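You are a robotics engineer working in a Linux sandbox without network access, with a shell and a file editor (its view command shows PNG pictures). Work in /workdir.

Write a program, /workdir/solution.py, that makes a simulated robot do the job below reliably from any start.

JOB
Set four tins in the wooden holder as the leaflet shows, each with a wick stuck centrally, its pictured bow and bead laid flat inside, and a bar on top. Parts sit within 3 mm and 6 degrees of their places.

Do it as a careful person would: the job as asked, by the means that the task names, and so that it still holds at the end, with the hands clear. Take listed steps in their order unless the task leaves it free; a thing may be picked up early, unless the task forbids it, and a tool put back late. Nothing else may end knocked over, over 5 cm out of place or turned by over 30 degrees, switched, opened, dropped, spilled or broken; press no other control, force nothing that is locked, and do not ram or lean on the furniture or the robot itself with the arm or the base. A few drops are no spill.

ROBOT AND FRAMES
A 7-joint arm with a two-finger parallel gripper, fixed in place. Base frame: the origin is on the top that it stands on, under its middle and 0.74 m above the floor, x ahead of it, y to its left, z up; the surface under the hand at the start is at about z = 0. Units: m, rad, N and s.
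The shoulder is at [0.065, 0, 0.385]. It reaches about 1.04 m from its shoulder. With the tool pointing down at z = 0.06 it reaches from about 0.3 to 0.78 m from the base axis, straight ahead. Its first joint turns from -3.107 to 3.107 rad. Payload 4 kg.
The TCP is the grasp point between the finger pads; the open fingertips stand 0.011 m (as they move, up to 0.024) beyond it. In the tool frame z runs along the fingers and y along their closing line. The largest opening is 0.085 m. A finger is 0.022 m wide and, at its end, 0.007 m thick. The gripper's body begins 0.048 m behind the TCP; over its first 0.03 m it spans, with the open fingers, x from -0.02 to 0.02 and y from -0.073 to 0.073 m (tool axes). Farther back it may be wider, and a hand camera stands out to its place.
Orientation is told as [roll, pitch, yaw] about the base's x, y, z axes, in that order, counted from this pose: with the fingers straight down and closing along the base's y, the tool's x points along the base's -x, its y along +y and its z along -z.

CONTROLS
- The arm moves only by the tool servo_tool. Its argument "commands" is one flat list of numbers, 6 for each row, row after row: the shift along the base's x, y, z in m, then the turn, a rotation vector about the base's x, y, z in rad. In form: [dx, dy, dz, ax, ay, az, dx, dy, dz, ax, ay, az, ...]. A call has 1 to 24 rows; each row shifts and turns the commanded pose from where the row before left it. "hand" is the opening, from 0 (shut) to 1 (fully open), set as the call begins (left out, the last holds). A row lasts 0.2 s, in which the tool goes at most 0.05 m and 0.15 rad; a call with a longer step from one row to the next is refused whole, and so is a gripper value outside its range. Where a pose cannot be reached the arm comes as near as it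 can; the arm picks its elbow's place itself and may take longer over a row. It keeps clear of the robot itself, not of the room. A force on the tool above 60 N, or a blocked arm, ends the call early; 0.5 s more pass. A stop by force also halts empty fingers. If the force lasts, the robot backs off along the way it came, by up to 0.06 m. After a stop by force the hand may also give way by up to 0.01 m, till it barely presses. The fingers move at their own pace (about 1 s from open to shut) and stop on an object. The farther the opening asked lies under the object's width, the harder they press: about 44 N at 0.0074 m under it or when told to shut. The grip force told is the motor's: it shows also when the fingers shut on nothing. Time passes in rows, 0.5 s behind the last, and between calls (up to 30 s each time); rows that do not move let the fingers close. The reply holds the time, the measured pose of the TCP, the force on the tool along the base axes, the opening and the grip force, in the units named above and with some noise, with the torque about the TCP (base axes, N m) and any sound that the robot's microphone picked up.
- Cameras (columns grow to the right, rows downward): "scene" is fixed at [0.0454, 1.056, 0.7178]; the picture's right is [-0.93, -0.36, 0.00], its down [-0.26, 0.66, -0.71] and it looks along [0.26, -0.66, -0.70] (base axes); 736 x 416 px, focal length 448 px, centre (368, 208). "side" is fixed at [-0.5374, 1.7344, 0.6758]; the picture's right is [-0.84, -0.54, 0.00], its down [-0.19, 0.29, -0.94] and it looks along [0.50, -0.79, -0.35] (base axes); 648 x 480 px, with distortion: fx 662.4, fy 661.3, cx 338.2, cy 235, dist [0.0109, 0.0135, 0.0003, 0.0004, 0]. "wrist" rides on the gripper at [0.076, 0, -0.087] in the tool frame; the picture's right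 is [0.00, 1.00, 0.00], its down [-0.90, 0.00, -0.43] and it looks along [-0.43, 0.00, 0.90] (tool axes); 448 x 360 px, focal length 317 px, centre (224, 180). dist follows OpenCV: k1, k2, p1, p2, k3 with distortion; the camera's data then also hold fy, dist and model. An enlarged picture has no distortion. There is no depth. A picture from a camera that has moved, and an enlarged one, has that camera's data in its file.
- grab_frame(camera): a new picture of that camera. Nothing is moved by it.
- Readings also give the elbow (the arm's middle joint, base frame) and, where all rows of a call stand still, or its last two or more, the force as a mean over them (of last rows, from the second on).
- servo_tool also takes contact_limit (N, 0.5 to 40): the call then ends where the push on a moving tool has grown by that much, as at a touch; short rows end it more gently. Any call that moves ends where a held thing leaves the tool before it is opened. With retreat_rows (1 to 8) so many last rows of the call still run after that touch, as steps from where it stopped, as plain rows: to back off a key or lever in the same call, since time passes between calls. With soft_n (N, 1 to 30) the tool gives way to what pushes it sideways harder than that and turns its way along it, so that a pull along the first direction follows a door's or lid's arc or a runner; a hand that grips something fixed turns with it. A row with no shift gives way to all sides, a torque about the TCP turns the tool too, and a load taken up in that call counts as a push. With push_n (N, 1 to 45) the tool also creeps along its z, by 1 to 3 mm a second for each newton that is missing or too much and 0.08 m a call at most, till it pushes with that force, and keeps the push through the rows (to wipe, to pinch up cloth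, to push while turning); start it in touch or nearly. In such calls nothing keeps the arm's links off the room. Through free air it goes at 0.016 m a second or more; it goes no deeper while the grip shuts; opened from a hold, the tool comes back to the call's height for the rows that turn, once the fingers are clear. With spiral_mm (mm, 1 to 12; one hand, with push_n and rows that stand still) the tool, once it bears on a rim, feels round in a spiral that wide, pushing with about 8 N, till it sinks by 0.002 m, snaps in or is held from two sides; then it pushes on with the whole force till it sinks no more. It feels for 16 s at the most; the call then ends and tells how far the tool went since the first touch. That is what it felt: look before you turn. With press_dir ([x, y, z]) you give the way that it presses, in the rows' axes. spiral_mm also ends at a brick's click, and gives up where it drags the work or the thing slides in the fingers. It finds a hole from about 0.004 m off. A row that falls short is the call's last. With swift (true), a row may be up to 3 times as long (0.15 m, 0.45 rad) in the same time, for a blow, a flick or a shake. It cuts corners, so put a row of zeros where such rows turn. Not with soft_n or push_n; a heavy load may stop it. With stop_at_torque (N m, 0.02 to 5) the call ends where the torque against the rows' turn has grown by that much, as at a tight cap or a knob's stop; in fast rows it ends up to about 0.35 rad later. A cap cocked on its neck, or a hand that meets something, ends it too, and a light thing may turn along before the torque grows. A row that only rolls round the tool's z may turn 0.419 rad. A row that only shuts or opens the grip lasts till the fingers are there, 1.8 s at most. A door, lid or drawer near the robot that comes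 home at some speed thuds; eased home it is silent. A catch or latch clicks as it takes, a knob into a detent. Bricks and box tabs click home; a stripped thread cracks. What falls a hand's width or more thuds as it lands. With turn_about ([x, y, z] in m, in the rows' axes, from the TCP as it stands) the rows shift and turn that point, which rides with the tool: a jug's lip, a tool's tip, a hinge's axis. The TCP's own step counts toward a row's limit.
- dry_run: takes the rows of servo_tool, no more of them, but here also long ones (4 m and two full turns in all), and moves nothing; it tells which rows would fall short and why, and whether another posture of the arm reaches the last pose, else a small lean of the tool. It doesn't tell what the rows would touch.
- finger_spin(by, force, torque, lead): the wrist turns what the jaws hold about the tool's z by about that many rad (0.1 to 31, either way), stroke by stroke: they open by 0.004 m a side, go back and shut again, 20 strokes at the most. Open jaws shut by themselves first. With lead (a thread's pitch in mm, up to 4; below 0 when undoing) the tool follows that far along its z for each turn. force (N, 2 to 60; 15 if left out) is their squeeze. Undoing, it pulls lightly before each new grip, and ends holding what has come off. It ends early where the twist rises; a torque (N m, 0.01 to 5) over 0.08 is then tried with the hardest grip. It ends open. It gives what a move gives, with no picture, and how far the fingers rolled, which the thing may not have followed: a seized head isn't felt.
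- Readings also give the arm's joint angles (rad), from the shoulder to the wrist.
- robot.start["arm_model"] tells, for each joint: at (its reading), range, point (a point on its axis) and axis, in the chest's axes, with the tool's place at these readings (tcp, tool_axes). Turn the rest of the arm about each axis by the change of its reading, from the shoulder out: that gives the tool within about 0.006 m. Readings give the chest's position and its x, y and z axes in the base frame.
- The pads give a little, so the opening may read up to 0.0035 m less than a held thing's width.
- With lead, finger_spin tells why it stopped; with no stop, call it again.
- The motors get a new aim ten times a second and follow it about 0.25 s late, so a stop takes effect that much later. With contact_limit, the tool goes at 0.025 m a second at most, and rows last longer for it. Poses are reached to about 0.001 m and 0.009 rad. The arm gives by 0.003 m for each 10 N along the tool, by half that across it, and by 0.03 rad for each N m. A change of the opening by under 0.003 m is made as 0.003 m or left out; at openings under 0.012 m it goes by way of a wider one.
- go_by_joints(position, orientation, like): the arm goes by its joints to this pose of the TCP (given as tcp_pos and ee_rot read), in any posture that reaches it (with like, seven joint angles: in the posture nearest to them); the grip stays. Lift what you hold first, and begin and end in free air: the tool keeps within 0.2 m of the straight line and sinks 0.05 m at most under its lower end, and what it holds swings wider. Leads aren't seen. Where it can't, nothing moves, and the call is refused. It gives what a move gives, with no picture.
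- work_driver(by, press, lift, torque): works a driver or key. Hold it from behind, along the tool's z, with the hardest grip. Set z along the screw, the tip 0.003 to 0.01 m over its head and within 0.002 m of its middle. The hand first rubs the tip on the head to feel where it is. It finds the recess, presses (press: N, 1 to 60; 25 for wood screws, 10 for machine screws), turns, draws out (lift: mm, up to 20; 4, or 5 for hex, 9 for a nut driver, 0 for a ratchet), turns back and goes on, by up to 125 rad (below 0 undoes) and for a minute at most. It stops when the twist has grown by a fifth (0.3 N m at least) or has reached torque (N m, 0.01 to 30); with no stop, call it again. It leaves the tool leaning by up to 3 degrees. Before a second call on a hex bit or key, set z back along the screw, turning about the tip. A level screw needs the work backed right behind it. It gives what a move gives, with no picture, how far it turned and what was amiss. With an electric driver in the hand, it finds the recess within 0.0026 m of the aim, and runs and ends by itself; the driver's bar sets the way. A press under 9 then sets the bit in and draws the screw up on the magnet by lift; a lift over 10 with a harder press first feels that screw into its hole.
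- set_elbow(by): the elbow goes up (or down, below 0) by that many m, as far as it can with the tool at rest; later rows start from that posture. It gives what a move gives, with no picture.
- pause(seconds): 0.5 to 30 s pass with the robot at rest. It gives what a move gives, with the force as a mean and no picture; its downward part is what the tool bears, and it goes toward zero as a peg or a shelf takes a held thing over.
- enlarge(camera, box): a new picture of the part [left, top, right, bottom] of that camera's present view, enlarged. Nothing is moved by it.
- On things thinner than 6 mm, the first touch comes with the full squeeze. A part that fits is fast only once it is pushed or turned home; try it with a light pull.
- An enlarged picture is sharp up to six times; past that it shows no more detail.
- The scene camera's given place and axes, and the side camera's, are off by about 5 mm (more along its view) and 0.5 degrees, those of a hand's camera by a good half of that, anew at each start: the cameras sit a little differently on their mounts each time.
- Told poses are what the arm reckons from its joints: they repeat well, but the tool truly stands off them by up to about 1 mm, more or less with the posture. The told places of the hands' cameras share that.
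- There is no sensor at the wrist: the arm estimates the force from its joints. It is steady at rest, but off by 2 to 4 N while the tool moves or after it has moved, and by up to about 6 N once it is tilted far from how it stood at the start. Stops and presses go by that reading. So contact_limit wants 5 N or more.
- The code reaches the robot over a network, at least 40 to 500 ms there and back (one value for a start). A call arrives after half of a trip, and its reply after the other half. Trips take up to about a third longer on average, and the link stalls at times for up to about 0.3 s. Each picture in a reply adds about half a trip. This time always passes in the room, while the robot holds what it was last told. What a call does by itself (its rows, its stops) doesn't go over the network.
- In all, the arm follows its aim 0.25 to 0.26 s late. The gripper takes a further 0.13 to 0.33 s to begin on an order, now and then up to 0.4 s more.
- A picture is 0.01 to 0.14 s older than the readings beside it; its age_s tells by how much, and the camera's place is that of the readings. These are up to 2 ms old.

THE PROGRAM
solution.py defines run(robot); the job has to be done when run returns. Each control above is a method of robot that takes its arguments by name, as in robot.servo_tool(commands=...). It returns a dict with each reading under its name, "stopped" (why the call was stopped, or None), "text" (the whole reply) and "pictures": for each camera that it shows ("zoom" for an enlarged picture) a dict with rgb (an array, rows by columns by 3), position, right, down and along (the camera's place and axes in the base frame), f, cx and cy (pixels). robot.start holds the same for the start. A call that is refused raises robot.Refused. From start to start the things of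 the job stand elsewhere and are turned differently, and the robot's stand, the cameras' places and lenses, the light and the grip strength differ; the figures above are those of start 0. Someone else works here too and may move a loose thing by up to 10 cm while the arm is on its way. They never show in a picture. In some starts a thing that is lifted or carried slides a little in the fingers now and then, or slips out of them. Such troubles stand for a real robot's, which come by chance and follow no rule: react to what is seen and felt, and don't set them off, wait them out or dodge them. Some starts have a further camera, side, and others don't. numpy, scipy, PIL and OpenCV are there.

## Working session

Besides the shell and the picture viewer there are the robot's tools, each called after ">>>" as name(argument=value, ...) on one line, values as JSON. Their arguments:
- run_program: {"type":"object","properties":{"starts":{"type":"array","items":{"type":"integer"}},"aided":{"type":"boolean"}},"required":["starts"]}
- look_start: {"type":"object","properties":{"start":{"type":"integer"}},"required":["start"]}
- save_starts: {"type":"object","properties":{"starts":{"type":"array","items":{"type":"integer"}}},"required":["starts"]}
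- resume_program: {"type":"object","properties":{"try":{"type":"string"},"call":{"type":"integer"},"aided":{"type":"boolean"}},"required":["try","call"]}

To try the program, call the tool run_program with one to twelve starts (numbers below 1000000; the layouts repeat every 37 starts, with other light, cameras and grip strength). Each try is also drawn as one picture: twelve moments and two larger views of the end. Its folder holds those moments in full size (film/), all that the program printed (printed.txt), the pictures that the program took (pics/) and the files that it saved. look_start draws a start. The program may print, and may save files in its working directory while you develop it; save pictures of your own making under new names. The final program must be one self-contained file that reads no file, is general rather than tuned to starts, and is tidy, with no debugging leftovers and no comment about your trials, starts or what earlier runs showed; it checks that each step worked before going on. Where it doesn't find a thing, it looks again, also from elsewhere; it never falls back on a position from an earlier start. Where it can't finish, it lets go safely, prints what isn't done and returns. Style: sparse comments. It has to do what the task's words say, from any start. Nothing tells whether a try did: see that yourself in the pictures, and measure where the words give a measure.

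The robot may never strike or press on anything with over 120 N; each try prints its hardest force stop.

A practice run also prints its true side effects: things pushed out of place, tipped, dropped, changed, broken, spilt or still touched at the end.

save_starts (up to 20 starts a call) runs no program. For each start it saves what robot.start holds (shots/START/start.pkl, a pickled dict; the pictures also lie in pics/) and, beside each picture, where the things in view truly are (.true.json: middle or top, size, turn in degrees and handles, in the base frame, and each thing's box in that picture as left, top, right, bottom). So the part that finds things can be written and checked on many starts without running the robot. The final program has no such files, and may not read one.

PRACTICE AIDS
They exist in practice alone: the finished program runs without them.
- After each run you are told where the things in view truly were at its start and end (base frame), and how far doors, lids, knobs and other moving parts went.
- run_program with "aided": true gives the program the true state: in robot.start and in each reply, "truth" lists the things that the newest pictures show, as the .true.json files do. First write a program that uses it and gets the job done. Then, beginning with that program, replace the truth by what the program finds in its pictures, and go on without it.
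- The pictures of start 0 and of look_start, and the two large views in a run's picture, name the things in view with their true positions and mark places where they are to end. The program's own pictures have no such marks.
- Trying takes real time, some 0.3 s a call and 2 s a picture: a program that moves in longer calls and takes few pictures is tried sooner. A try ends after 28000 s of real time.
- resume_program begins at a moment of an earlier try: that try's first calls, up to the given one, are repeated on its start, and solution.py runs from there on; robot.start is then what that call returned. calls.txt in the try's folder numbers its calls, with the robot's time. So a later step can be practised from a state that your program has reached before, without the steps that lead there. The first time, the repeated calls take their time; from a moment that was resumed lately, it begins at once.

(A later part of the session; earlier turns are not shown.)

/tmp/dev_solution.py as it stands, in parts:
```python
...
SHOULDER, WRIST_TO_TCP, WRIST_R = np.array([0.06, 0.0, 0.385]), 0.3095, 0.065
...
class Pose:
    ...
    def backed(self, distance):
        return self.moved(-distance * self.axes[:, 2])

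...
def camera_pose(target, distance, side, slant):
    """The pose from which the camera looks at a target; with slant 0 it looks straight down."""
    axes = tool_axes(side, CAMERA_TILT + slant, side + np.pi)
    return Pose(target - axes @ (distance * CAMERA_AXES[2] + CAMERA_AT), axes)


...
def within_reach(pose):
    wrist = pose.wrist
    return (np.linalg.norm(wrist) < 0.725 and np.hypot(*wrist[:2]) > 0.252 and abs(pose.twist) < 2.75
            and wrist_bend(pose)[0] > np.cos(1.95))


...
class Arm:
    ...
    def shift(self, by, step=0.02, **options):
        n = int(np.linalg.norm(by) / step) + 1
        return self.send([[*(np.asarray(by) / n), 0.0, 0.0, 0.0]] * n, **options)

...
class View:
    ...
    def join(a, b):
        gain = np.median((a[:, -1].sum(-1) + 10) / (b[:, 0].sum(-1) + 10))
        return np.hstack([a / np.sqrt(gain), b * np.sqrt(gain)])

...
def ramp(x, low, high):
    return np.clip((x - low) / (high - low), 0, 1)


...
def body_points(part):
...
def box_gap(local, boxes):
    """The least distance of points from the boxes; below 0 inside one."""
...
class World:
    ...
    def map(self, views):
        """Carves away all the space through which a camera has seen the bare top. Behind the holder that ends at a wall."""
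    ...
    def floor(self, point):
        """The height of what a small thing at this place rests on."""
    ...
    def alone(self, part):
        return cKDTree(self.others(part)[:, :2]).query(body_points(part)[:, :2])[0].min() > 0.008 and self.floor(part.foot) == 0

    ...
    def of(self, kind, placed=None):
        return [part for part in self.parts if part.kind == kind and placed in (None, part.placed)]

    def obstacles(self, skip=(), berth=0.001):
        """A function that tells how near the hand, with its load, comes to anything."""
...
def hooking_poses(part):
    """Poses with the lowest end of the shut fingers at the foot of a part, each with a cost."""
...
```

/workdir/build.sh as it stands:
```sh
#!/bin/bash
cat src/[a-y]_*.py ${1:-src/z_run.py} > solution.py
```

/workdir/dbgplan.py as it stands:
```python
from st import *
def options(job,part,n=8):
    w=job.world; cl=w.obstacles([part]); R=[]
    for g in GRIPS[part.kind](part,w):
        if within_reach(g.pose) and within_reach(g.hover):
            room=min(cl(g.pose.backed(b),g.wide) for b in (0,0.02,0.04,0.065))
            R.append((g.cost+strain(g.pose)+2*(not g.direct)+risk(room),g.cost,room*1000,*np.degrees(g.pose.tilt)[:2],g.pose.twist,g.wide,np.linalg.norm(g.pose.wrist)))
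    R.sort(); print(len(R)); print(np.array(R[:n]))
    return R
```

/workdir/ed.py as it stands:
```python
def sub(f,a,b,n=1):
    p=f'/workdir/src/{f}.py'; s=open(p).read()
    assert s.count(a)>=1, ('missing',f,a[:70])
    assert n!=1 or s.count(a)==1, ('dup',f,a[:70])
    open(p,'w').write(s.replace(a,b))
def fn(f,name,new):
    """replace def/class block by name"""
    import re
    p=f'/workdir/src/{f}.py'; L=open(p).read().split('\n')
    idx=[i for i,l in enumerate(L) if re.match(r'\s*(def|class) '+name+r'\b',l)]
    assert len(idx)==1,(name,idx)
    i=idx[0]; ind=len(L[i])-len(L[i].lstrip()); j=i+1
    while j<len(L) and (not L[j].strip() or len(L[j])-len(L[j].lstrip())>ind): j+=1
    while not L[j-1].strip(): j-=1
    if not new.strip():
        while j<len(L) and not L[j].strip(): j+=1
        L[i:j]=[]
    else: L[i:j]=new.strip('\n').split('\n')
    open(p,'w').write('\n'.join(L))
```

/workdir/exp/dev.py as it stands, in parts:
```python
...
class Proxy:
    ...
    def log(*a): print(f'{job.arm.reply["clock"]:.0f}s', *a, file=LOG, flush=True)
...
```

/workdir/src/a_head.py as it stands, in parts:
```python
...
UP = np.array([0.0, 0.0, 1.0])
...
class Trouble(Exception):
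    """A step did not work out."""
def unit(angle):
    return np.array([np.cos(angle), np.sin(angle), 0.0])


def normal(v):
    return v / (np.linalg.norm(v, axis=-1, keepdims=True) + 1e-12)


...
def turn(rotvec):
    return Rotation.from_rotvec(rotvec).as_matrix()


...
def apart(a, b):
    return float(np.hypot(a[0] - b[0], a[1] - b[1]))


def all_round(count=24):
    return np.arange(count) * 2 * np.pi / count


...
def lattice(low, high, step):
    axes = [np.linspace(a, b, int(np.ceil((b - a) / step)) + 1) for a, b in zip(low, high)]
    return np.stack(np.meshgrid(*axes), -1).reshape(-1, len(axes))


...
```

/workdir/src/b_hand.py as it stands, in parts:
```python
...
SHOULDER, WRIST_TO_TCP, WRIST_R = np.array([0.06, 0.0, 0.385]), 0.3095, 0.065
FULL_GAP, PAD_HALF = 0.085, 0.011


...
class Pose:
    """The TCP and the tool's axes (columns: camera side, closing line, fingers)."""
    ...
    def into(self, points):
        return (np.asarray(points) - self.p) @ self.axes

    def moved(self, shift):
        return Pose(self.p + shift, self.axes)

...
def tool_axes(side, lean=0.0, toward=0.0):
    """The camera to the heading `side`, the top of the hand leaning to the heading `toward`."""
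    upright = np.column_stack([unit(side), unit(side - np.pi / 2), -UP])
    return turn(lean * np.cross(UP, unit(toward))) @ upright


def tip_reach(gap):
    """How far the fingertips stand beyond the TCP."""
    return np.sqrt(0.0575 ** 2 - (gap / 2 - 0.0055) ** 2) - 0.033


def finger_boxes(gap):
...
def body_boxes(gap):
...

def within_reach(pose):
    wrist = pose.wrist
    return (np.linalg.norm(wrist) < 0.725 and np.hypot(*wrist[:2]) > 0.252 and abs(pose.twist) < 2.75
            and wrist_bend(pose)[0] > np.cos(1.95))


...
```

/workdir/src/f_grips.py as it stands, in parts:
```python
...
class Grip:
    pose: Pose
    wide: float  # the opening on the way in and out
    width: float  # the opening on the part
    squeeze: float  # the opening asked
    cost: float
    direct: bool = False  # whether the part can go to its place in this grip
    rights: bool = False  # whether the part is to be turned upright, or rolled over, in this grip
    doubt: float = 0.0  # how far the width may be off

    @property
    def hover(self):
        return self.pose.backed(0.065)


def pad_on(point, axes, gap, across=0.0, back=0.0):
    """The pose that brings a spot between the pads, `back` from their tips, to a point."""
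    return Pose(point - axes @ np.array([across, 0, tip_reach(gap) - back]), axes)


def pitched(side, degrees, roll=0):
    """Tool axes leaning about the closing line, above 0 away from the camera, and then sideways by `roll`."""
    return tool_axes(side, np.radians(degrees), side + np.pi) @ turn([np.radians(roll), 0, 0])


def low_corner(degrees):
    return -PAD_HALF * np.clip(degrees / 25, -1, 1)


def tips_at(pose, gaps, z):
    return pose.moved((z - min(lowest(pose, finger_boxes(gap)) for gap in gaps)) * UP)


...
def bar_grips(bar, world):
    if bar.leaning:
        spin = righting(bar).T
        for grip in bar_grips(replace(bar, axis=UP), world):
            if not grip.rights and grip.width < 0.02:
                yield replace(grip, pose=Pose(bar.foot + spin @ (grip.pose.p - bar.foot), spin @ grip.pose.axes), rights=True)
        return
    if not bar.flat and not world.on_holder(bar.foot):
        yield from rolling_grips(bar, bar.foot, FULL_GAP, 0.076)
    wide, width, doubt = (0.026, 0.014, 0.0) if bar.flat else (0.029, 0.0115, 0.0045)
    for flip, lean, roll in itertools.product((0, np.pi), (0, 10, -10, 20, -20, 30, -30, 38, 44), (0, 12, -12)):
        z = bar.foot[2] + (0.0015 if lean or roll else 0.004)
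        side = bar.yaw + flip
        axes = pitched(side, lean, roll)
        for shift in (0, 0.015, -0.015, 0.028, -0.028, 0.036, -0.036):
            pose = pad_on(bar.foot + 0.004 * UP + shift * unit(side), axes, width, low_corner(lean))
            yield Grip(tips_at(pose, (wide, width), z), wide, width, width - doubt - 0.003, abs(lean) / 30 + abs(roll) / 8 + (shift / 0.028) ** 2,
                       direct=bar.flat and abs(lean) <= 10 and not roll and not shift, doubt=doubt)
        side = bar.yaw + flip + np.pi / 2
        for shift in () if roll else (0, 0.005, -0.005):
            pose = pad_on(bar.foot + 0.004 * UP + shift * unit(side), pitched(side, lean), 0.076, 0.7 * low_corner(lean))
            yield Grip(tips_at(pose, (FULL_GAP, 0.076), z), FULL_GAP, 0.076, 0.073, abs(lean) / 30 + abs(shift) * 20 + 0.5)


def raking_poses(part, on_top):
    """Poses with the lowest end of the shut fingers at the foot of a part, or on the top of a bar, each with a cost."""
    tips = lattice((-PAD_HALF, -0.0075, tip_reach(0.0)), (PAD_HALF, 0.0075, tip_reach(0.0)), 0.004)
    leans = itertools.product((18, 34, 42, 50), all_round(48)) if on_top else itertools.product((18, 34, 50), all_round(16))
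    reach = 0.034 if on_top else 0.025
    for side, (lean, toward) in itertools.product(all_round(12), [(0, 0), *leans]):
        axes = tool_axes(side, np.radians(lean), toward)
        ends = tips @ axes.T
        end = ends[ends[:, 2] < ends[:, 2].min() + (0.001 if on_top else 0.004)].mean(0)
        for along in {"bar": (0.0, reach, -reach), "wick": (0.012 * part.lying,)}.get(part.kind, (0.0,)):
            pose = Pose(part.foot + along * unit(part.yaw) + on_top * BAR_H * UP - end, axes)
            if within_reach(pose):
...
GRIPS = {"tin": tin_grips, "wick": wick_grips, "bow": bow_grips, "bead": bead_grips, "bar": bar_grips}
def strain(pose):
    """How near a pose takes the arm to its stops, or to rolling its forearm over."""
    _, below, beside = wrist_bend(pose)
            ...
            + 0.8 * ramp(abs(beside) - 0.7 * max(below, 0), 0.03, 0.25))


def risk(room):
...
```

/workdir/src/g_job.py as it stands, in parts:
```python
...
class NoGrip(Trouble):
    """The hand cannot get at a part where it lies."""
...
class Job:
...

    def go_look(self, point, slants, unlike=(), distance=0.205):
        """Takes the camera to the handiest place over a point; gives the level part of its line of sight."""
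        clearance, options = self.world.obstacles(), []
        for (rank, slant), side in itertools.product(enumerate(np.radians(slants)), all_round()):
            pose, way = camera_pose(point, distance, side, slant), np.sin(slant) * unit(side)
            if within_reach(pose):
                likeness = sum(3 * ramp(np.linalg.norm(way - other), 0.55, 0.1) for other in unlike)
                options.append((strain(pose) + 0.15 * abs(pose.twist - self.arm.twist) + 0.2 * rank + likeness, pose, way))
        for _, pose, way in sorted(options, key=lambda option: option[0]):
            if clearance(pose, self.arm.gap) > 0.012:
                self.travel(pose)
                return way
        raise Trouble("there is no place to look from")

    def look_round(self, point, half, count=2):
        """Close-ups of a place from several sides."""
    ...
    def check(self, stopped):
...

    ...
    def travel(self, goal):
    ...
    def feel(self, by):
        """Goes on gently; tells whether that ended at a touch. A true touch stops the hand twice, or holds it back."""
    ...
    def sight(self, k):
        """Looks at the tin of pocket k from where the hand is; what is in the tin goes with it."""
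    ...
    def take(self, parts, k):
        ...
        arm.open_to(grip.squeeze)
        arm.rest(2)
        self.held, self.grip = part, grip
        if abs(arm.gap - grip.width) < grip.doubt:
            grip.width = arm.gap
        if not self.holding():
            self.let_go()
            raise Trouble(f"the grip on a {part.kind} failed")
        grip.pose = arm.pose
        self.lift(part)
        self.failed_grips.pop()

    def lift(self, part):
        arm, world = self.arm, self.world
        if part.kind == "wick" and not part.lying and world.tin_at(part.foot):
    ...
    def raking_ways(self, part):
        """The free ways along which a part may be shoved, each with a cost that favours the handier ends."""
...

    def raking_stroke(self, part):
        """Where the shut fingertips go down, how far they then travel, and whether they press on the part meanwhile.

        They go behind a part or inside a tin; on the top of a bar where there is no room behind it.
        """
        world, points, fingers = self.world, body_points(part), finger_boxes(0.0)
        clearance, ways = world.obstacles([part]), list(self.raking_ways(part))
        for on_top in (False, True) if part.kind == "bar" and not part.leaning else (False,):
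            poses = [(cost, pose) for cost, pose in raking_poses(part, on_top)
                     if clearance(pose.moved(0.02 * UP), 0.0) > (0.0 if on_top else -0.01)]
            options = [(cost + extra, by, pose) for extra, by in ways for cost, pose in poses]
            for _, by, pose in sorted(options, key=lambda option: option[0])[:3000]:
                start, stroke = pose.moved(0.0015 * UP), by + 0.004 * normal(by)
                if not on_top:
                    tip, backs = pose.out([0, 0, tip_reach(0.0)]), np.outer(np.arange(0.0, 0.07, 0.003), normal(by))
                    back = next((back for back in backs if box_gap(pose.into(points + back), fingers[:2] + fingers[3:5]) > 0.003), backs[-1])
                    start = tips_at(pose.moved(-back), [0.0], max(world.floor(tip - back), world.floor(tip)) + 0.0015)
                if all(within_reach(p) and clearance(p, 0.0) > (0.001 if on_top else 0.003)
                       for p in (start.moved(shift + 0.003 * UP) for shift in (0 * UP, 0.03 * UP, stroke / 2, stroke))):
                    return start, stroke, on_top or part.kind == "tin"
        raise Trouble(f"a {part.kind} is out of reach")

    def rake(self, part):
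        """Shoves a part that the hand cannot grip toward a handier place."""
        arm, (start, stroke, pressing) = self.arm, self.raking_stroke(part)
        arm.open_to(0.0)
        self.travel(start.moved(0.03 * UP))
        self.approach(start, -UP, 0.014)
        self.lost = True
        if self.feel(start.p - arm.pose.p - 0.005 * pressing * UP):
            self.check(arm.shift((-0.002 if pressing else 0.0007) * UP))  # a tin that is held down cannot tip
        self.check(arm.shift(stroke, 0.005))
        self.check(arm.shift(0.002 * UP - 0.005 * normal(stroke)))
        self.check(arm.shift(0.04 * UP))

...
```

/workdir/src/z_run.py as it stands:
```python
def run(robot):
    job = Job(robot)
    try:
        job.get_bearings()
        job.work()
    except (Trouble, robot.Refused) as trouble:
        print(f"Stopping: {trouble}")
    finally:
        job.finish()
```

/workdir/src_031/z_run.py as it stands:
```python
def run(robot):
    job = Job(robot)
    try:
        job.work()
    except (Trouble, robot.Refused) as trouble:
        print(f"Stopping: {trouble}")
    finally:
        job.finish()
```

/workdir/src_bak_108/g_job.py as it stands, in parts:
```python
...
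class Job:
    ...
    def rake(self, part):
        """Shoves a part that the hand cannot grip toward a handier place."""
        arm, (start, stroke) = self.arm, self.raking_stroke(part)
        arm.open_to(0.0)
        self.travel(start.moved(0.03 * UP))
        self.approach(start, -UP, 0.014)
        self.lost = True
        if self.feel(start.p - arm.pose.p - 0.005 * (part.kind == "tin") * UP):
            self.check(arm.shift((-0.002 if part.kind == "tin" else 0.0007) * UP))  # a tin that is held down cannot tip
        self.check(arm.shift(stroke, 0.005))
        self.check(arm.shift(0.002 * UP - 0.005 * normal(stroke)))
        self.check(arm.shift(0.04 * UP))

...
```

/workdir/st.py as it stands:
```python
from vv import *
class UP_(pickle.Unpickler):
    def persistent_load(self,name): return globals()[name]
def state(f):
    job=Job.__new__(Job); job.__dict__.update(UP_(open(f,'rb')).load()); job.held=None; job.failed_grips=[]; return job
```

View /workdir/runs/110_start104/film.png

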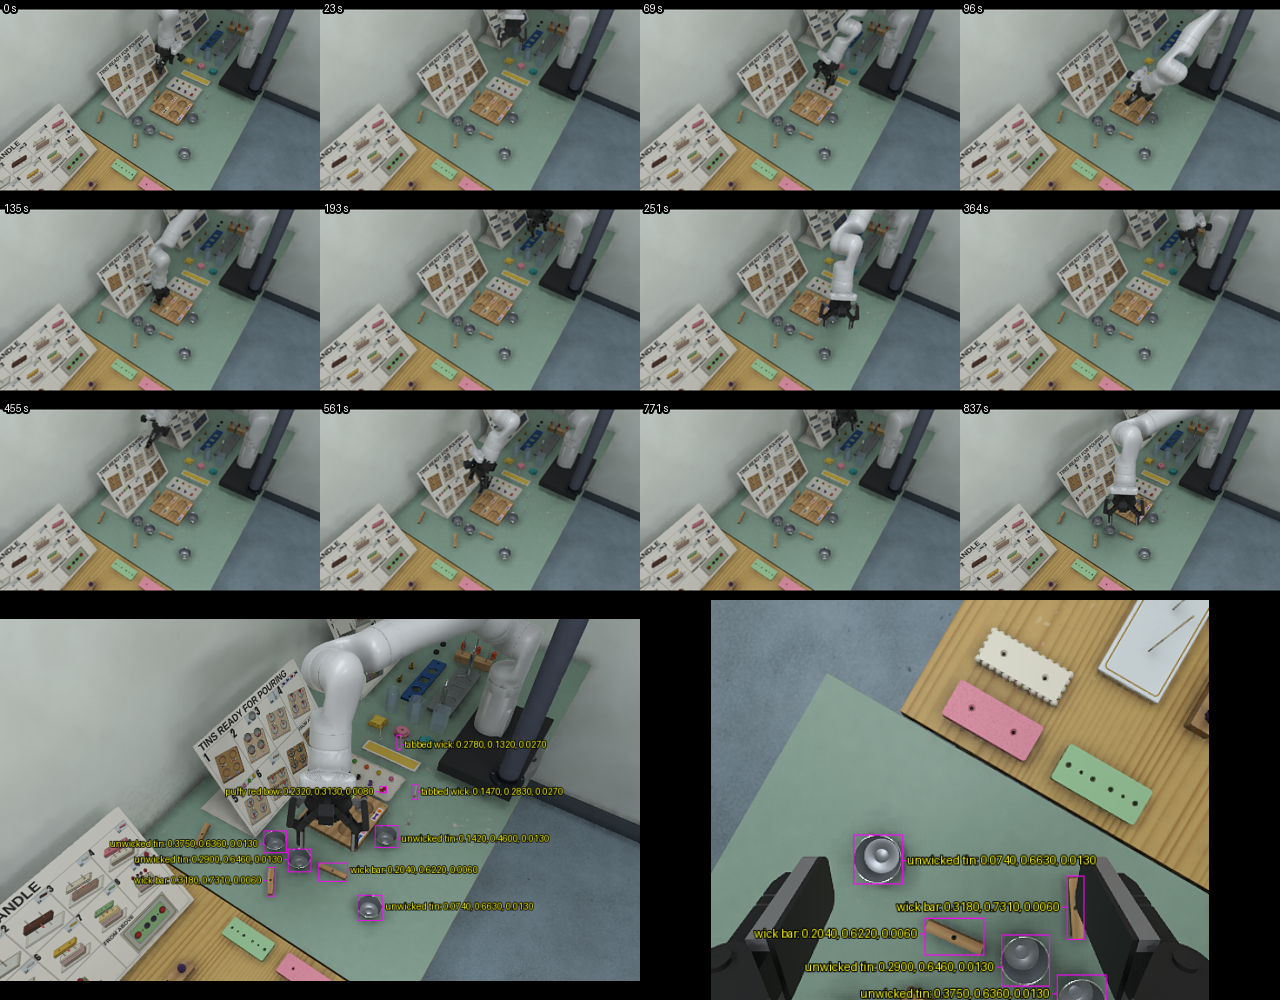

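```bash
cd /workdir && ./build.sh && python - <<'E'
from dbgplan import *
import time, solution as S
job=state('runs/109_start30/state_bar3_1624.pkl'); w=job.world
bar=w.of('bar',placed=False)[0]
cl=w.obstacles([bar])
F=w.furniture[np.linalg.norm(w.furniture-bar.foot,axis=1)<0.45]
def exact(pose):
    L=pose.into(F); B=body_boxes(0.0)
    g=[box_gap(L,[b]) for b in B[:1]+B[2:]]+[box_gap(L,finger_boxes(0.0))]
    k=(L[:,2]<-0.07)&(L[:,2]>-0.35); g.append((np.hypot(L[k,0],L[k,1])-0.046).min()); g.append(box_gap(L,[B[1]]))
    return np.array(g)*1000
tips = lattice((-PAD_HALF, -0.0075, tip_reach(0.0)), (PAD_HALF, 0.0075, tip_reach(0.0)), 0.004)
P=body_points(bar); fb=finger_boxes(0.0)
R=[];t=time.time(); way=unit(np.radians(195))
for side,lean,toward in itertools.product(all_round(24),(34,42,50),np.radians(np.arange(190,225,3.75))):
    axes=tool_axes(side,np.radians(lean),toward); ends=tips@axes.T
    for along in (0.033,):
        pose=Pose(bar.foot+along*unit(bar.yaw)+0.005*UP-ends[ends[:,2]<ends[:,2].min()+0.001].mean(0),axes)
        b=next(b for b in np.arange(0,0.07,0.001) if box_gap(pose.into(P+b*way),fb[:2]+fb[3:5])>0.002)
        pose=pose.moved(-b*way)
        if np.linalg.norm(pose.wrist)<0.731 and abs(pose.twist)<2.75:
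            e=exact(pose); R.append((-e[:-1].min(),-cl(pose,0.0)*1000,strain(pose),lean,np.degrees(toward),np.degrees(side),b*1000,np.linalg.norm(pose.wrist)*1000,*e))
print(time.time()-t,len(R)); R.sort(); print(np.array(R[:25]).round(1))
print([ (k,v) for k,v in vars(w).items() if k=='leaflet'])
E
grep -n "def body_boxes" -B1 -A8 src/b_hand.py | head -3; grep -h "W rake bar" runs/10[0-8]_start*/log.txt runs/09*/log.txt | head -20
```

```text
1.9167068004608154 202
[[-15.6   6.6   0.9  50.  205.  180.   18.  726.3  33.7  40.   40.   22.4  40.   15.6   6. ]
 [-14.9   9.5   1.   50.  205.  195.   19.  726.2  36.   33.9  32.1  36.5  40.   14.9  14. ]
 [-14.9  -9.    0.8  50.  205.   15.   19.  726.2  36.   37.7  15.6  34.7  40.   14.9  14. ]
 [-12.2   2.9   0.8  50.  205.   30.   19.  724.4  39.5  40.   24.9  16.4  40.   12.2   2.1]
 [ -9.1   9.2   1.   50.  208.8 195.   18.  716.3  37.5  30.6  28.9  29.6  40.    9.1   8.4]
 [ -7.8   7.4   0.9  50.  208.8 180.   18.  715.8  34.6  38.1  34.4  14.8  40.    7.8  -2.4]
 [ -7.2  -0.4   0.2  42.  212.5 195.   16.  727.3  39.4  29.5  24.9  30.3  40.    7.2   5.4]
 [ -6.8   7.4   0.9  50.  205.  165.   20.  725.3  35.7  40.   40.    6.8  40.   12.1  -2.4]
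 [ -6.7  -1.7   0.8  50.  208.8  15.   18.  716.3  37.5  31.9   6.7  30.6  40.    9.1   8.4]
 [ -6.3   7.4   0.8  50.  208.8  30.   18.  714.4  40.   37.6  17.4  12.6  40.    6.3  -2.4]
 [ -5.9   9.    1.1  50.  205.  210.   19.  724.4  39.5   5.9  26.6  40.   40.   12.2   2.1]
 [ -5.9   7.9   0.2  42.  212.5 180.   16.  727.   34.6  36.9  31.7  22.   40.    5.9  -2.9]
 [ -4.9   0.1   0.8  50.  205.    0.   18.  726.3  33.7  25.9   4.9  40.   40.   15.6   6. ]
 [ -4.4   7.8   0.   42.  212.5  30.   16.  725.4  40.   40.   11.2  11.8  40.    4.4  -2.8]
 [ -4.3  14.2   0.9  50.  208.8 165.   20.  714.9  35.4  40.   39.2   5.4  40.    4.3  -9.2]
 [ -3.8   7.8   0.4  42.  212.5 210.   16.  725.4  40.    3.8  16.8  36.3  40.    4.4  -2.8]
 [ -3.4   8.1   1.2  50.  208.8 210.   18.  714.4  40.    3.4  22.7  35.6  40.    6.3  -2.4]
 [ -3.1   8.4   0.8  50.  205.   45.   18.  723.7  40.   40.   35.    3.1  40.   11.8  -3.4]
 [ -2.8   2.2   0.   42.  212.5  15.   16.  727.3  39.4  35.6   2.8  29.5  40.    7.2   5.4]
 [ -2.4  10.    0.   42.  212.5 120.   24.  728.9  37.2  40.   40.    2.4  40.    2.8  -5. ]
 [ -2.3  14.8   0.1  42.  212.5 165.   18.  726.4  33.9  40.   37.4  14.1  40.    2.3  -9.8]
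 [ -1.4  10.3   0.8  50.  205.  150.   23.  724.8  37.5  40.   40.    1.4  40.    8.5  -5.3]
 [ -1.3   8.9   1.   50.  212.5 195.   18.  706.8  39.7  23.9  23.9  21.3  40.    1.3  -0.7]
 [ -1.1   7.4   0.8  50.  205.  345.   20.  725.3  35.7  14.9   1.1  40.   40.   12.1  -2.4]
 [ -1.   10.8   0.   42.  216.2 120.   24.  724.8  38.2  40.   40.    4.1  40.    1.   -5.8]]
[('leaflet', Frame(origin=array([0.44, 0.44, 0.  ]), yaw=np.float64(0.026673765849673344)))]
65-
66:def body_boxes(gap):
67-    half = 0.058 + 0.18 * gap
1826s   W rake bar [201.91 315.12   0.  ] yaw 168.1 sc 0.97 
1041s   W rake bar [202.36 315.16   0.  ] yaw 168.2 sc 1.00 
3155s   W rake bar [210.74 289.56   0.  ] yaw 156.3 sc 0.95 
3268s   W rake bar [207.59 283.14   0.  ] yaw 156.6 sc 0.96 
3379s   W rake bar [203.44 281.78   0.  ] yaw 156.5 sc 1.00 
3484s   W rake bar [198.76 278.97   0.  ] yaw 156.6 sc 1.00 
3595s   W rake bar [198.1  276.16   0.  ] yaw 156.6 sc 1.00 
1503s   W rake bar [211.07 289.56   0.  ] yaw 156.5 sc 1.00 
1604s   W rake bar [198.33 283.73   0.  ] yaw 156.6 sc 0.98 
1698s   W rake bar [195.89 349.25   0.  ] yaw 164.2 sc 0.99 
1810s   W rake bar [189.94 345.33   0.  ] yaw 164.5 sc 0.98 
1933s   W rake bar [181.55 347.56   0.  ] yaw 164.3 sc 1.00 
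2000s   W rake bar [253.89 282.77   0.  ] yaw 59.5 sc 0.85 
2109s   W rake bar [254.24 282.9    0.  ] yaw 59.7 sc 0.88 
2204s   W rake bar [254.19 282.85   0.  ] yaw 59.6 sc 0.88 
2314s   W rake bar [254.13 282.98   0.  ] yaw 59.7 sc 0.87 
2428s   W rake bar [254.4  283.06   0.  ] yaw 59.8 sc 0.90 
2522s   W rake bar [253.81 282.58   0.99] yaw 60.9 sc 0.90 
```

```bash
cd /workdir && grep -c "W rake bar" runs/10[0-9]_start*/log.txt runs/09*/log.txt runs/08*/log.txt 2>/dev/null | grep -v ":0"; python - <<'E'
import glob,re,numpy as np
last={}
for f in sorted(glob.glob('/workdir/runs/[01]*_start*/log.txt')):
    run,st=re.search(r'runs/(\d+)_start(\d+)',f).groups(); T=open(f).read()
    if 'PLAN' in T and 'STOCK' in T and ('PLAN 0 tin' in T): last.setdefault(int(st)%37,[]).append((run,st,'OK' if 'All four' in T else 'x'))
for k in sorted(last): print(k,' '.join(f'{r}/{s}:{o}' for r,s,o in last[k][-4:]))
E
```

```text
runs/101_start22/log.txt:1
runs/107_start22/log.txt:1
runs/109_start30/log.txt:9
runs/094_start14/log.txt:5
runs/095_start14/log.txt:2
runs/095_start18/log.txt:3
runs/095_start4/log.txt:6
0 024/0:x 032/0:x 038/0:x 071/0:OK
1 038/1:x 071/1:x 088/1:OK 095/1:x
2 043/2:x 070/2:x 088/2:OK 107/2:x
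3 038/3:x 043/3:x 070/3:OK
4 071/4:x 088/4:x 094/4:x 095/4:x
5 023/5:x 024/5:x 038/5:x 070/5:OK
6 070/6:OK
7 094/7:x 095/7:x 107/7:x 108/44:OK
8 043/8:x 070/8:OK
9 071/9:x
10 070/10:OK 108/47:OK
11 071/11:OK
12 077/12:OK
13 077/13:x 082/13:OK 108/50:OK
14 082/14:x 088/14:x 094/14:x 095/14:OK
15 077/15:OK
16 082/16:x 088/16:x 094/16:x 095/16:x
17 077/17:x 082/17:x 108/54:OK
18 082/18:x 094/18:x 095/18:OK
19 082/19:OK 088/19:x 094/19:x
20 101/20:x 107/20:OK
21 101/21:x 108/58:OK
22 101/22:x 107/22:OK
23 101/23:x 107/23:OK
24 101/24:x 108/61:OK
25 101/25:x 107/25:OK
26 109/26:OK
27 109/27:x
28 109/28:OK
29 109/29:OK
30 109/30:x
31 109/31:OK
```

```bash
cd /workdir && for r in 095_start4 095_start14 095_start18 107_start22 095_start16 095_start1 094_start19 071_start9; do echo == $r; grep -E "W rake|^!!" runs/$r/log.txt | cut -c1-110 | tail -9; done; python - <<'E'
# plan every bar of the latest stock of each layout with the present code
from dbgplan import *
import glob,collections
best={}
for f in sorted(glob.glob('runs/[01]*_start*/state_tin0_*.pkl')):
    run,st=re.search(r'runs/(\d+)_start(\d+)',f).groups(); 
    if int(run)>=70 and (int(st)%37 not in best or int(run)>best[int(st)%37][0]): best[int(st)%37]=(int(run),f)
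for k in sorted(best):
    try:
        job=state(best[k][1]); w=job.world
        if not hasattr(w,'wall'): w.wall=0.36
        out=[]
        for part in w.of('bar'):
            if apart(part.foot,SHOULDER)<0.74: continue
            cl=w.obstacles([part]+w.of('tin')+w.of('wick'))
            R=sorted((g.cost+strain(g.pose)+2*(not g.direct)+risk(min(cl(g.pose.backed(b),g.wide) for b in (0,0.02,0.04,0.065)))) for g in GRIPS['bar'](part,w) if within_reach(g.pose) and within_reach(g.hover))
            if not R or R[0]>6: out.append((np.round(w.holder.into(part.foot)*1000),round(np.degrees(part.yaw-w.holder.yaw)),round(apart(part.foot,SHOULDER),3),round(R[0],1) if R else None))
        print(k,best[k][0],out)
    except Exception as e: print(k,'err',repr(e)[:80])
E
```

```text
== 095_start4
2314s   W rake bar [254.13 282.98   0.  ] yaw 59.7 sc 0.87 
!! bar 4: a bar is out of reach
2428s   W rake bar [254.4  283.06   0.  ] yaw 59.8 sc 0.90 
!! bar 4: a bar is out of reach
2522s   W rake bar [253.81 282.58   0.99] yaw 60.9 sc 0.90 
!! bar 4: a bar is out of reach
!! Stopping: bar 4 could not be put in
!! Not done: bar 4
!! real 1425
== 095_start14
1503s   W rake bar [211.07 289.56   0.  ] yaw 156.5 sc 1.00 
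1604s   W rake bar [198.33 283.73   0.  ] yaw 156.6 sc 0.98 
!! All four tins are ready.
!! real 1000
== 095_start18
1698s   W rake bar [195.89 349.25   0.  ] yaw 164.2 sc 0.99 
1810s   W rake bar [189.94 345.33   0.  ] yaw 164.5 sc 0.98 
1933s   W rake bar [181.55 347.56   0.  ] yaw 164.3 sc 1.00 
!! All four tins are ready.
!! real 1123
== 107_start22
1041s   W rake bar [202.36 315.16   0.  ] yaw 168.2 sc 1.00 
!! All four tins are ready.
!! real 647
== 095_start16
!! Not done: wick 2
!! real 1037
== 095_start1
!! bead 2: the arm was stopped: stopped in row 2: the held thing left the tool; the commanded pose is now the 
!! bow 2: the bead slipped out
!! bow 2: the arm was stopped: stopped in row 3: the held thing left the tool; the commanded pose is now the m
!! bow 2: the wick is not in its place
!! bow 2: no bow was found
!! bow 2: no bow was found
!! Stopping: dev time limit
!! Not done: bow 2, bead 2, bead 3, bead 4, bar 1, bar 2, bar 3, bar 4
!! real 1512
== 094_start19
!! wick 2: the wick does not stick
!! wick 2: the wick does not stick
!! wick 2: a wick is not where it was
!! wick 2: the arm was stopped: stopped in row 3: the held thing left the tool; the commanded pose is now the 
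!! wick 2: the wick does not stick
!! wick 2: a wick is not where it was
!! Stopping: wick 2 could not be put in
!! Not done: wick 2, wick 3, wick 4, bow 1, bow 2, bow 3, bow 4, bead 1, bead 2, bead 3, bead 4, bar 1, bar 2,
!! real 1591
== 071_start9
!! tin 4: the arm was stopped: stopped in row 3: the held thing left the tool; the commanded pose is now the m
!! tin 4: the arm was stopped: stopped in row 3: the held thing left the tool; the commanded pose is now the m
!! tin 4: the arm was stopped: stopped in row 3: the held thing left the tool; the commanded pose is now the m
!! tin 4: the arm was stopped: stopped in row 3: the held thing left the tool; the commanded pose is now the m
!! tin 4: the arm was stopped: stopped in row 3: the held thing left the tool; the commanded pose is now the m
!! tin 4: the arm was stopped: stopped in row 10: the held thing left the tool; the commanded pose is now the 
!! Stopping: tin 4 could not be put in
!! Not done: tin 4, wick 1, wick 2, wick 3, wick 4, bow 1, bow 2, bow 3, bow 4, bead 1, bead 2, bead 3, bead 4
!! real 644
0 71 []
1 95 []
2 107 []
3 70 []
4 95 []
5 70 []
6 70 []
7 108 []
8 70 []
9 71 [(array([252., 258.]), 19, 0.897, np.float64(15.5))]
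10 108 []
11 71 []
12 77 [(array([240., 249.]), 56, 0.856, np.float64(6.8))]
13 108 []
14 95 [(array([211., 290.]), 157, 0.881, np.float64(21.1))]
15 77 []
16 95 []
17 108 []
18 95 [(array([196., 349.]), 164, 0.904, np.float64(24.5))]
19 94 []
20 107 []
21 108 []
22 107 [(array([202., 315.]), 168, 0.85, np.float64(18.5))]
23 107 [(array([244., 276.]), 24, 0.883, np.float64(11.1))]
24 108 []
25 107 []
26 109 []
27 109 []
28 109 []
29 109 []
30 109 [(array([278., 270.]), 118, 0.879, np.float64(36.5))]
31 109 [(array([272., 260.]), 15, 0.926, np.float64(13.4))]
```

```bash
cd /workdir && python - <<'E'
from ed import *
fn('f_grips','raking_poses','''def hooking_poses(part, fine):
    """Poses with the lowest end of the shut fingers at the foot of a part, each with a cost."""
    tips = lattice((-PAD_HALF, -0.0075, tip_reach(0.0)), (PAD_HALF, 0.0075, tip_reach(0.0)), 0.004)
    leans = itertools.product((42, 50), all_round(96)) if fine else [(0, 0), *itertools.product((18, 34, 50), all_round(16))]
    spots = {"bar": (0.032, -0.032) if fine else (0.0, 0.025, -0.025), "wick": (0.012 * part.lying,)}.get(part.kind, (0.0,))
    for side, (lean, toward) in itertools.product(all_round(24 if fine else 12), leans):
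        axes = tool_axes(side, np.radians(lean), toward)
        ends = tips @ axes.T
        end = ends[ends[:, 2] < ends[:, 2].min() + 0.004].mean(0)
        for along in spots:
            pose = Pose(part.foot + along * unit(part.yaw) - end, axes)
            if within_reach(pose):
                yield strain(pose) + lean / 50 + 40 * abs(along), pose
''')
fn('g_job','raking_stroke','''    def raking_stroke(self, part):
        """Where the shut fingertips go down, behind a part or inside a tin, and how far they then travel.

        Where there is hardly room for that, they only just hook over a bar's edge, with the arm at full stretch.
        """
        world, points, fingers = self.world, body_points(part), finger_boxes(0.0)
        clearance, ways = world.obstacles([part]), list(self.raking_ways(part))
        for fine in (False, True):
            poses = [(cost, pose) for cost, pose in hooking_poses(part, fine) if clearance(pose.moved(0.02 * UP), 0.0) > -0.01]
            options = [(cost + extra, by, pose) for extra, by in ways for cost, pose in poses]
            rise, span = 0.0035 * (fine and part.kind == "bar"), 0.729 if fine else SPAN
            for _, by, pose in sorted(options, key=lambda option: option[0])[:3000]:
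                pose, backs = pose.moved(rise * UP), np.outer(np.arange(0.0, 0.07, 0.0015), normal(by))
                back = next((back for back in backs if box_gap(pose.into(points + back), fingers[:2] + fingers[3:5]) > 0.003), backs[-1])
                tip = pose.out([0, 0, tip_reach(0.0)])
                start = tips_at(pose.moved(-back), [0.0], max(world.floor(tip - back), world.floor(tip)) + 0.0015 + rise)
                stroke = by + 0.004 * normal(by)
                if all(within_reach(p, span) and clearance(p, 0.0) > 0.003
                       for p in (start.moved(shift + 0.003 * UP) for shift in (0 * UP, 0.03 * UP, stroke / 2, stroke))):
                    return start, stroke
        raise Trouble(f"a {part.kind} is out of reach")
''')
sub('g_job','arm, (start, stroke, pressing) = self.arm, self.raking_stroke(part)','arm, (start, stroke) = self.arm, self.raking_stroke(part)')
sub('g_job','''        if self.feel(start.p - arm.pose.p - 0.005 * pressing * UP):
            self.check(arm.shift((-0.002 if pressing else 0.0007) * UP))  # a tin that is held down cannot tip
''','''        if self.feel(start.p - arm.pose.p - 0.005 * (part.kind == "tin") * UP):
            self.check(arm.shift((-0.002 if part.kind == "tin" else 0.0007) * UP))  # a tin that is held down cannot tip
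''')
sub('b_hand','''def within_reach(pose):
    wrist = pose.wrist
    return (np.linalg.norm(wrist) < 0.725 and''','''def within_reach(pose, span=SPAN):
    wrist = pose.wrist
    return (np.linalg.norm(wrist) < span and''')
sub('b_hand','''FULL_GAP, PAD_HALF = 0.085, 0.011
''','''SPAN = 0.725  # from the shoulder to the wrist, with the elbow still a little bent
FULL_GAP, PAD_HALF = 0.085, 0.011
''')
sub('f_grips','''    doubt: float = 0.0  # how far the width may be off
''','''    doubt: float = 0.0  # how far the width may be off
    swing: float = 0.0  # how far the closing fingers turn the part
''')
sub('f_grips','''            yield Grip(tips_at(pose, (FULL_GAP, 0.076), z), FULL_GAP, 0.076, 0.073, abs(lean) / 30 + abs(shift) * 20 + 0.5)
''','''            yield Grip(tips_at(pose, (FULL_GAP, 0.076), z), FULL_GAP, 0.076, 0.073, abs(lean) / 30 + abs(shift) * 20 + 0.5)
    if world.alone(bar):
        yield from swinging_grips(bar, wide, width, doubt)


def swinging_grips(bar, wide, width, doubt):
    """Grips askew on the near end of a bar that lies far out; it comes round as the fingers close."""
    for end, swing, lean in itertools.product((0, np.pi), np.radians([12, 24, 36, 48, -12, -24, -36, -48]), (38, 44, -38, -44)):
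        axes = pitched(bar.yaw + end + swing + np.pi * (lean > 0), lean)
        pose = pad_on(bar.foot + 0.004 * UP + 0.028 * unit(bar.yaw + end), axes, width, low_corner(lean))
        opening = wide + 0.024 * abs(swing)
        yield Grip(tips_at(pose, (opening, width), bar.foot[2] + 0.0015), opening, width, width - doubt - 0.003,
                   4.5 + abs(swing), doubt=doubt, swing=swing)
''')
sub('g_job','''        grip.pose = arm.pose
        self.lift(part)
''','''        grip.pose = arm.pose
        if grip.swing:
            pivot = arm.pose.out([0, 0, tip_reach(arm.gap)])
            part.foot, part.yaw, part.flat = pivot + turn(grip.swing * UP) @ (part.foot - pivot), part.yaw + grip.swing, False
        self.lift(part)
''')
fn('g_job','go_look','''    def go_look(self, point, slants, unlike=(), distance=0.205):
        """Takes the camera to the handiest place over a point; gives the level part of its line of sight."""
        clearance, options = self.world.obstacles(), []
        for (rank, slant), side, farther in itertools.product(enumerate(np.radians(slants)), all_round(), (0.0, 0.1, 0.2)):
            pose, way = camera_pose(point, distance + farther, side, slant), np.sin(slant) * unit(side)
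            if within_reach(pose):
                likeness = sum(3 * ramp(np.linalg.norm(way - other), 0.55, 0.1) for other in unlike)
                cost = strain(pose) + 0.15 * abs(pose.twist - self.arm.twist) + 0.2 * rank + likeness + 100 * farther
                options.append((cost, pose, way))
        for _, pose, way in sorted(options, key=lambda option: option[0]):
            if clearance(pose, self.arm.gap) > 0.012:
                self.travel(pose)
                return way
        raise NoGrip("there is no place to look from")
''')
E
./build.sh && cat > farplan.py <<'E'
from dbgplan import *
import glob,time,sys
best={}
for f in sorted(glob.glob('runs/[01]*_start*/state_tin0_*.pkl')):
    run,st=re.search(r'runs/(\d+)_start(\d+)',f).groups(); 
    if int(run)>=70 and (int(st)%37 not in best or int(run)>best[int(st)%37][0]): best[int(st)%37]=(int(run),f)
def grips(w,part):
    cl=w.obstacles([part]); R=[]
    for g in GRIPS['bar'](part,w):
        if within_reach(g.pose) and within_reach(g.hover):
            room=min(cl(g.pose.backed(b),g.wide) for b in (0,0.02,0.04,0.065))
            R.append((round(g.cost+strain(g.pose)+2*(not g.direct)+risk(room),1),round(room*1000),round(np.degrees(g.swing)),round(np.degrees(np.linalg.norm(g.pose.tilt))),round(g.wide*1000)))
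    return sorted(R)
if __name__=='__main__':
  for k in (4,9,12,14,18,22,23,30,31):
    job=state(best[k][1]); w=job.world
    if not hasattr(w,'wall'): w.wall=0.36
    part=max(w.of('bar'),key=lambda p:apart(p.foot,SHOULDER)); w.parts=[part]
    R=grips(w,part); print(k,np.round(w.holder.into(part.foot)*1000),round(np.degrees(part.yaw-w.holder.yaw)),[tuple(map(float,r)) for r in R[:2]])
    if not R or R[0][0]>14:
        t=time.time()
        try: s,st=job.raking_stroke(part); print('   rake',round(time.time()-t,1),'s',s.p,np.degrees(s.tilt),s.twist,strain(s),np.linalg.norm(s.wrist),st,w.obstacles([part])(s,0.0))
        except Trouble as e: print('  ',e)
    if k==30:
      for x,y,yaw in ((268,270,140),(262,268,158),(255,265,175)):
        part.foot=w.holder.out([x/1000,y/1000]); part.yaw=np.radians(yaw); R=grips(w,part); print('    then',x,y,yaw,[tuple(map(float,r)) for r in R[:2]])
        try: s,st=job.raking_stroke(part); print('   rake',s.p,np.degrees(s.tilt),st)
        except Trouble as e: print('  ',e)
      ok=[(d,sl) for d in (0.205,0.305,0.405) for sl in (-25,25,-15,15,0) for side in all_round() if within_reach(camera_pose(w.holder.out([0.275,0.271]),d,side,np.radians(sl))) and w.obstacles()(camera_pose(w.holder.out([0.275,0.271]),d,side,np.radians(sl)),0.085)>0.012]; print(Counter(ok))
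E
python farplan.py
```

```text
4 [236. 302.] 42 [(4.0, 5.0, 0.0, 38.0, 26.0), (4.5, 1.0, 0.0, 38.0, 26.0)]
9 [252. 258.] 19 [(15.5, -4.0, 0.0, 44.0, 26.0), (23.4, -11.0, 0.0, 40.0, 26.0)]
   a bar is out of reach
12 [240. 249.] 56 [(6.8, 5.0, 0.0, 40.0, 26.0), (7.0, 1.0, 0.0, 40.0, 26.0)]
14 [211. 290.] 157 [(21.1, -12.0, 0.0, 38.0, 85.0), (21.2, -12.0, 0.0, 38.0, 85.0)]
   rake 1.8 s [0.46 0.8  0.03] [ 35.36 -35.36   0.  ] -0.16811710539672298 0.7601847017461462 0.6936606577549639 [-0.05 -0.04  0.  ] 0.005802197650179897
18 [196. 349.] 164 [(24.5, -15.0, 0.0, 38.0, 85.0), (28.0, -19.0, 0.0, 44.0, 85.0)]
   rake 1.6 s [0.5  0.81 0.03] [ 35.36 -35.36   0.  ] 0.3934671537704464 0.33575829107224886 0.7171980988984574 [-0.05 -0.04  0.  ] 0.010430089319419487
22 [202. 315.] 168 [(7.4, 35.0, 36.0, 38.0, 41.0), (7.6, 34.0, 48.0, 38.0, 46.0)]
23 [244. 276.] 24 [(11.1, 0.0, 0.0, 44.0, 26.0), (11.2, -1.0, 0.0, 38.0, 26.0)]
30 [278. 270.] 118 [(36.5, -27.0, 0.0, 38.0, 85.0), (36.6, -27.0, 0.0, 38.0, 85.0)]
   rake 5.8 s [0.56 0.75 0.03] [ 22.11 -44.84   0.  ] -0.8910249523062514 0.7262461380091835 0.7272911417405357 [-0.03 -0.02  0.  ] 0.008479071683828512
    then 268 270 140 [(51.3, -42.0, 0.0, 30.0, 85.0), (54.1, -45.0, 0.0, 30.0, 85.0)]
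   a bar is out of reach
    then 262 268 158 [(30.3, -17.0, 48.0, 38.0, 46.0), (30.6, -17.0, 48.0, 38.0, 46.0)]
   a bar is out of reach
    then 255 265 175 [(27.1, -14.0, 0.0, 45.0, 26.0), (27.7, -17.0, 0.0, 40.0, 26.0)]
   a bar is out of reach
Counter({(0.405, 25): 4, (0.405, 15): 4, (0.305, 25): 1})
31 [272. 260.] 15 [(13.4, -1.0, 0.0, 45.0, 26.0), (15.7, -4.0, 0.0, 40.0, 26.0)]
```

```bash
cd /workdir && ls && wc -l src/*.py && cat farplan.py && cat exp/far.py
```

```text
an1.py
an2.py
an3.py
an4.py
an5.py
an6.py
an7.py
an8.py
base.py
beads.py
beads2.py
beads3.py
brief
build.sh
cl
dbgplan.py
e0.npy
ed.py
exp
farplan.py
last
lg
lib.py
mk4.sh
mkdrops.py
off.py
pics
presses.py
res.sh
res1.sh
rods.py
runs
shots
solution.py
src
src_031
src_bak_042
src_bak_065
src_bak_071
src_bak_078
src_bak_082
src_bak_088
src_bak_094
src_bak_095
src_bak_108
st.py
start0
stats.py
stock.py
summ
t1.py
t2.py
t7.py
t8.py
t9.py
t_b.py
t_b4.py
t_bore.py
t_bore2.py
t_tin.py
t_tin2.py
t_w.py
t_wall.py
tabs.pkl
tabs.py
tabs2.py
tl.py
tools.py
tr
turn_bars4.pkl
unused.py
vv.py
   113 src/a_head.py
   234 src/b_hand.py
   181 src/c_view.py
   675 src/d_find.py
   221 src/e_world.py
   209 src/f_grips.py
  1265 src/g_job.py
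     9 src/z_run.py
  2907 total
from dbgplan import *
import glob,time,sys
best={}
for f in sorted(glob.glob('runs/[01]*_start*/state_tin0_*.pkl')):
    run,st=re.search(r'runs/(\d+)_start(\d+)',f).groups(); 
    if int(run)>=70 and (int(st)%37 not in best or int(run)>best[int(st)%37][0]): best[int(st)%37]=(int(run),f)
def grips(w,part):
    cl=w.obstacles([part]); R=[]
    for g in GRIPS['bar'](part,w):
        if within_reach(g.pose) and within_reach(g.hover):
            room=min(cl(g.pose.backed(b),g.wide) for b in (0,0.02,0.04,0.065))
            R.append((round(g.cost+strain(g.pose)+2*(not g.direct)+risk(room),1),round(room*1000),round(np.degrees(g.swing)),round(np.degrees(np.linalg.norm(g.pose.tilt))),round(g.wide*1000)))
    return sorted(R)
if __name__=='__main__':
  for k in (4,9,12,14,18,22,23,30,31):
    job=state(best[k][1]); w=job.world
    if not hasattr(w,'wall'): w.wall=0.36
    part=max(w.of('bar'),key=lambda p:apart(p.foot,SHOULDER)); w.parts=[part]
    R=grips(w,part); print(k,np.round(w.holder.into(part.foot)*1000),round(np.degrees(part.yaw-w.holder.yaw)),[tuple(map(float,r)) for r in R[:2]])
    if not R or R[0][0]>14:
        t=time.time()
        try: s,st=job.raking_stroke(part); print('   rake',round(time.time()-t,1),'s',s.p,np.degrees(s.tilt),s.twist,strain(s),np.linalg.norm(s.wrist),st,w.obstacles([part])(s,0.0))
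        except Trouble as e: print('  ',e)
    if k==30:
      for x,y,yaw in ((268,270,140),(262,268,158),(255,265,175)):
        part.foot=w.holder.out([x/1000,y/1000]); part.yaw=np.radians(yaw); R=grips(w,part); print('    then',x,y,yaw,[tuple(map(float,r)) for r in R[:2]])
        try: s,st=job.raking_stroke(part); print('   rake',s.p,np.degrees(s.tilt),st)
        except Trouble as e: print('  ',e)
      ok=[(d,sl) for d in (0.205,0.305,0.405) for sl in (-25,25,-15,15,0) for side in all_round() if within_reach(camera_pose(w.holder.out([0.275,0.271]),d,side,np.radians(sl))) and w.obstacles()(camera_pose(w.holder.out([0.275,0.271]),d,side,np.radians(sl)),0.085)>0.012]; print(Counter(ok))


def far_work(self):
    for _ in range(8):
        bar = max(self.world.of("bar"), key=lambda p: apart(p.foot, SHOULDER))
        try:
            if not bar.flat:
                self.examine(bar)
            try:
                self.take([bar], None)
                self.park()
                return
            except NoGrip:
                self.rake(bar)
        except Trouble as t:
            print("trouble", t)
            self.unload()
        self.look_again()
Job.work = far_work
```

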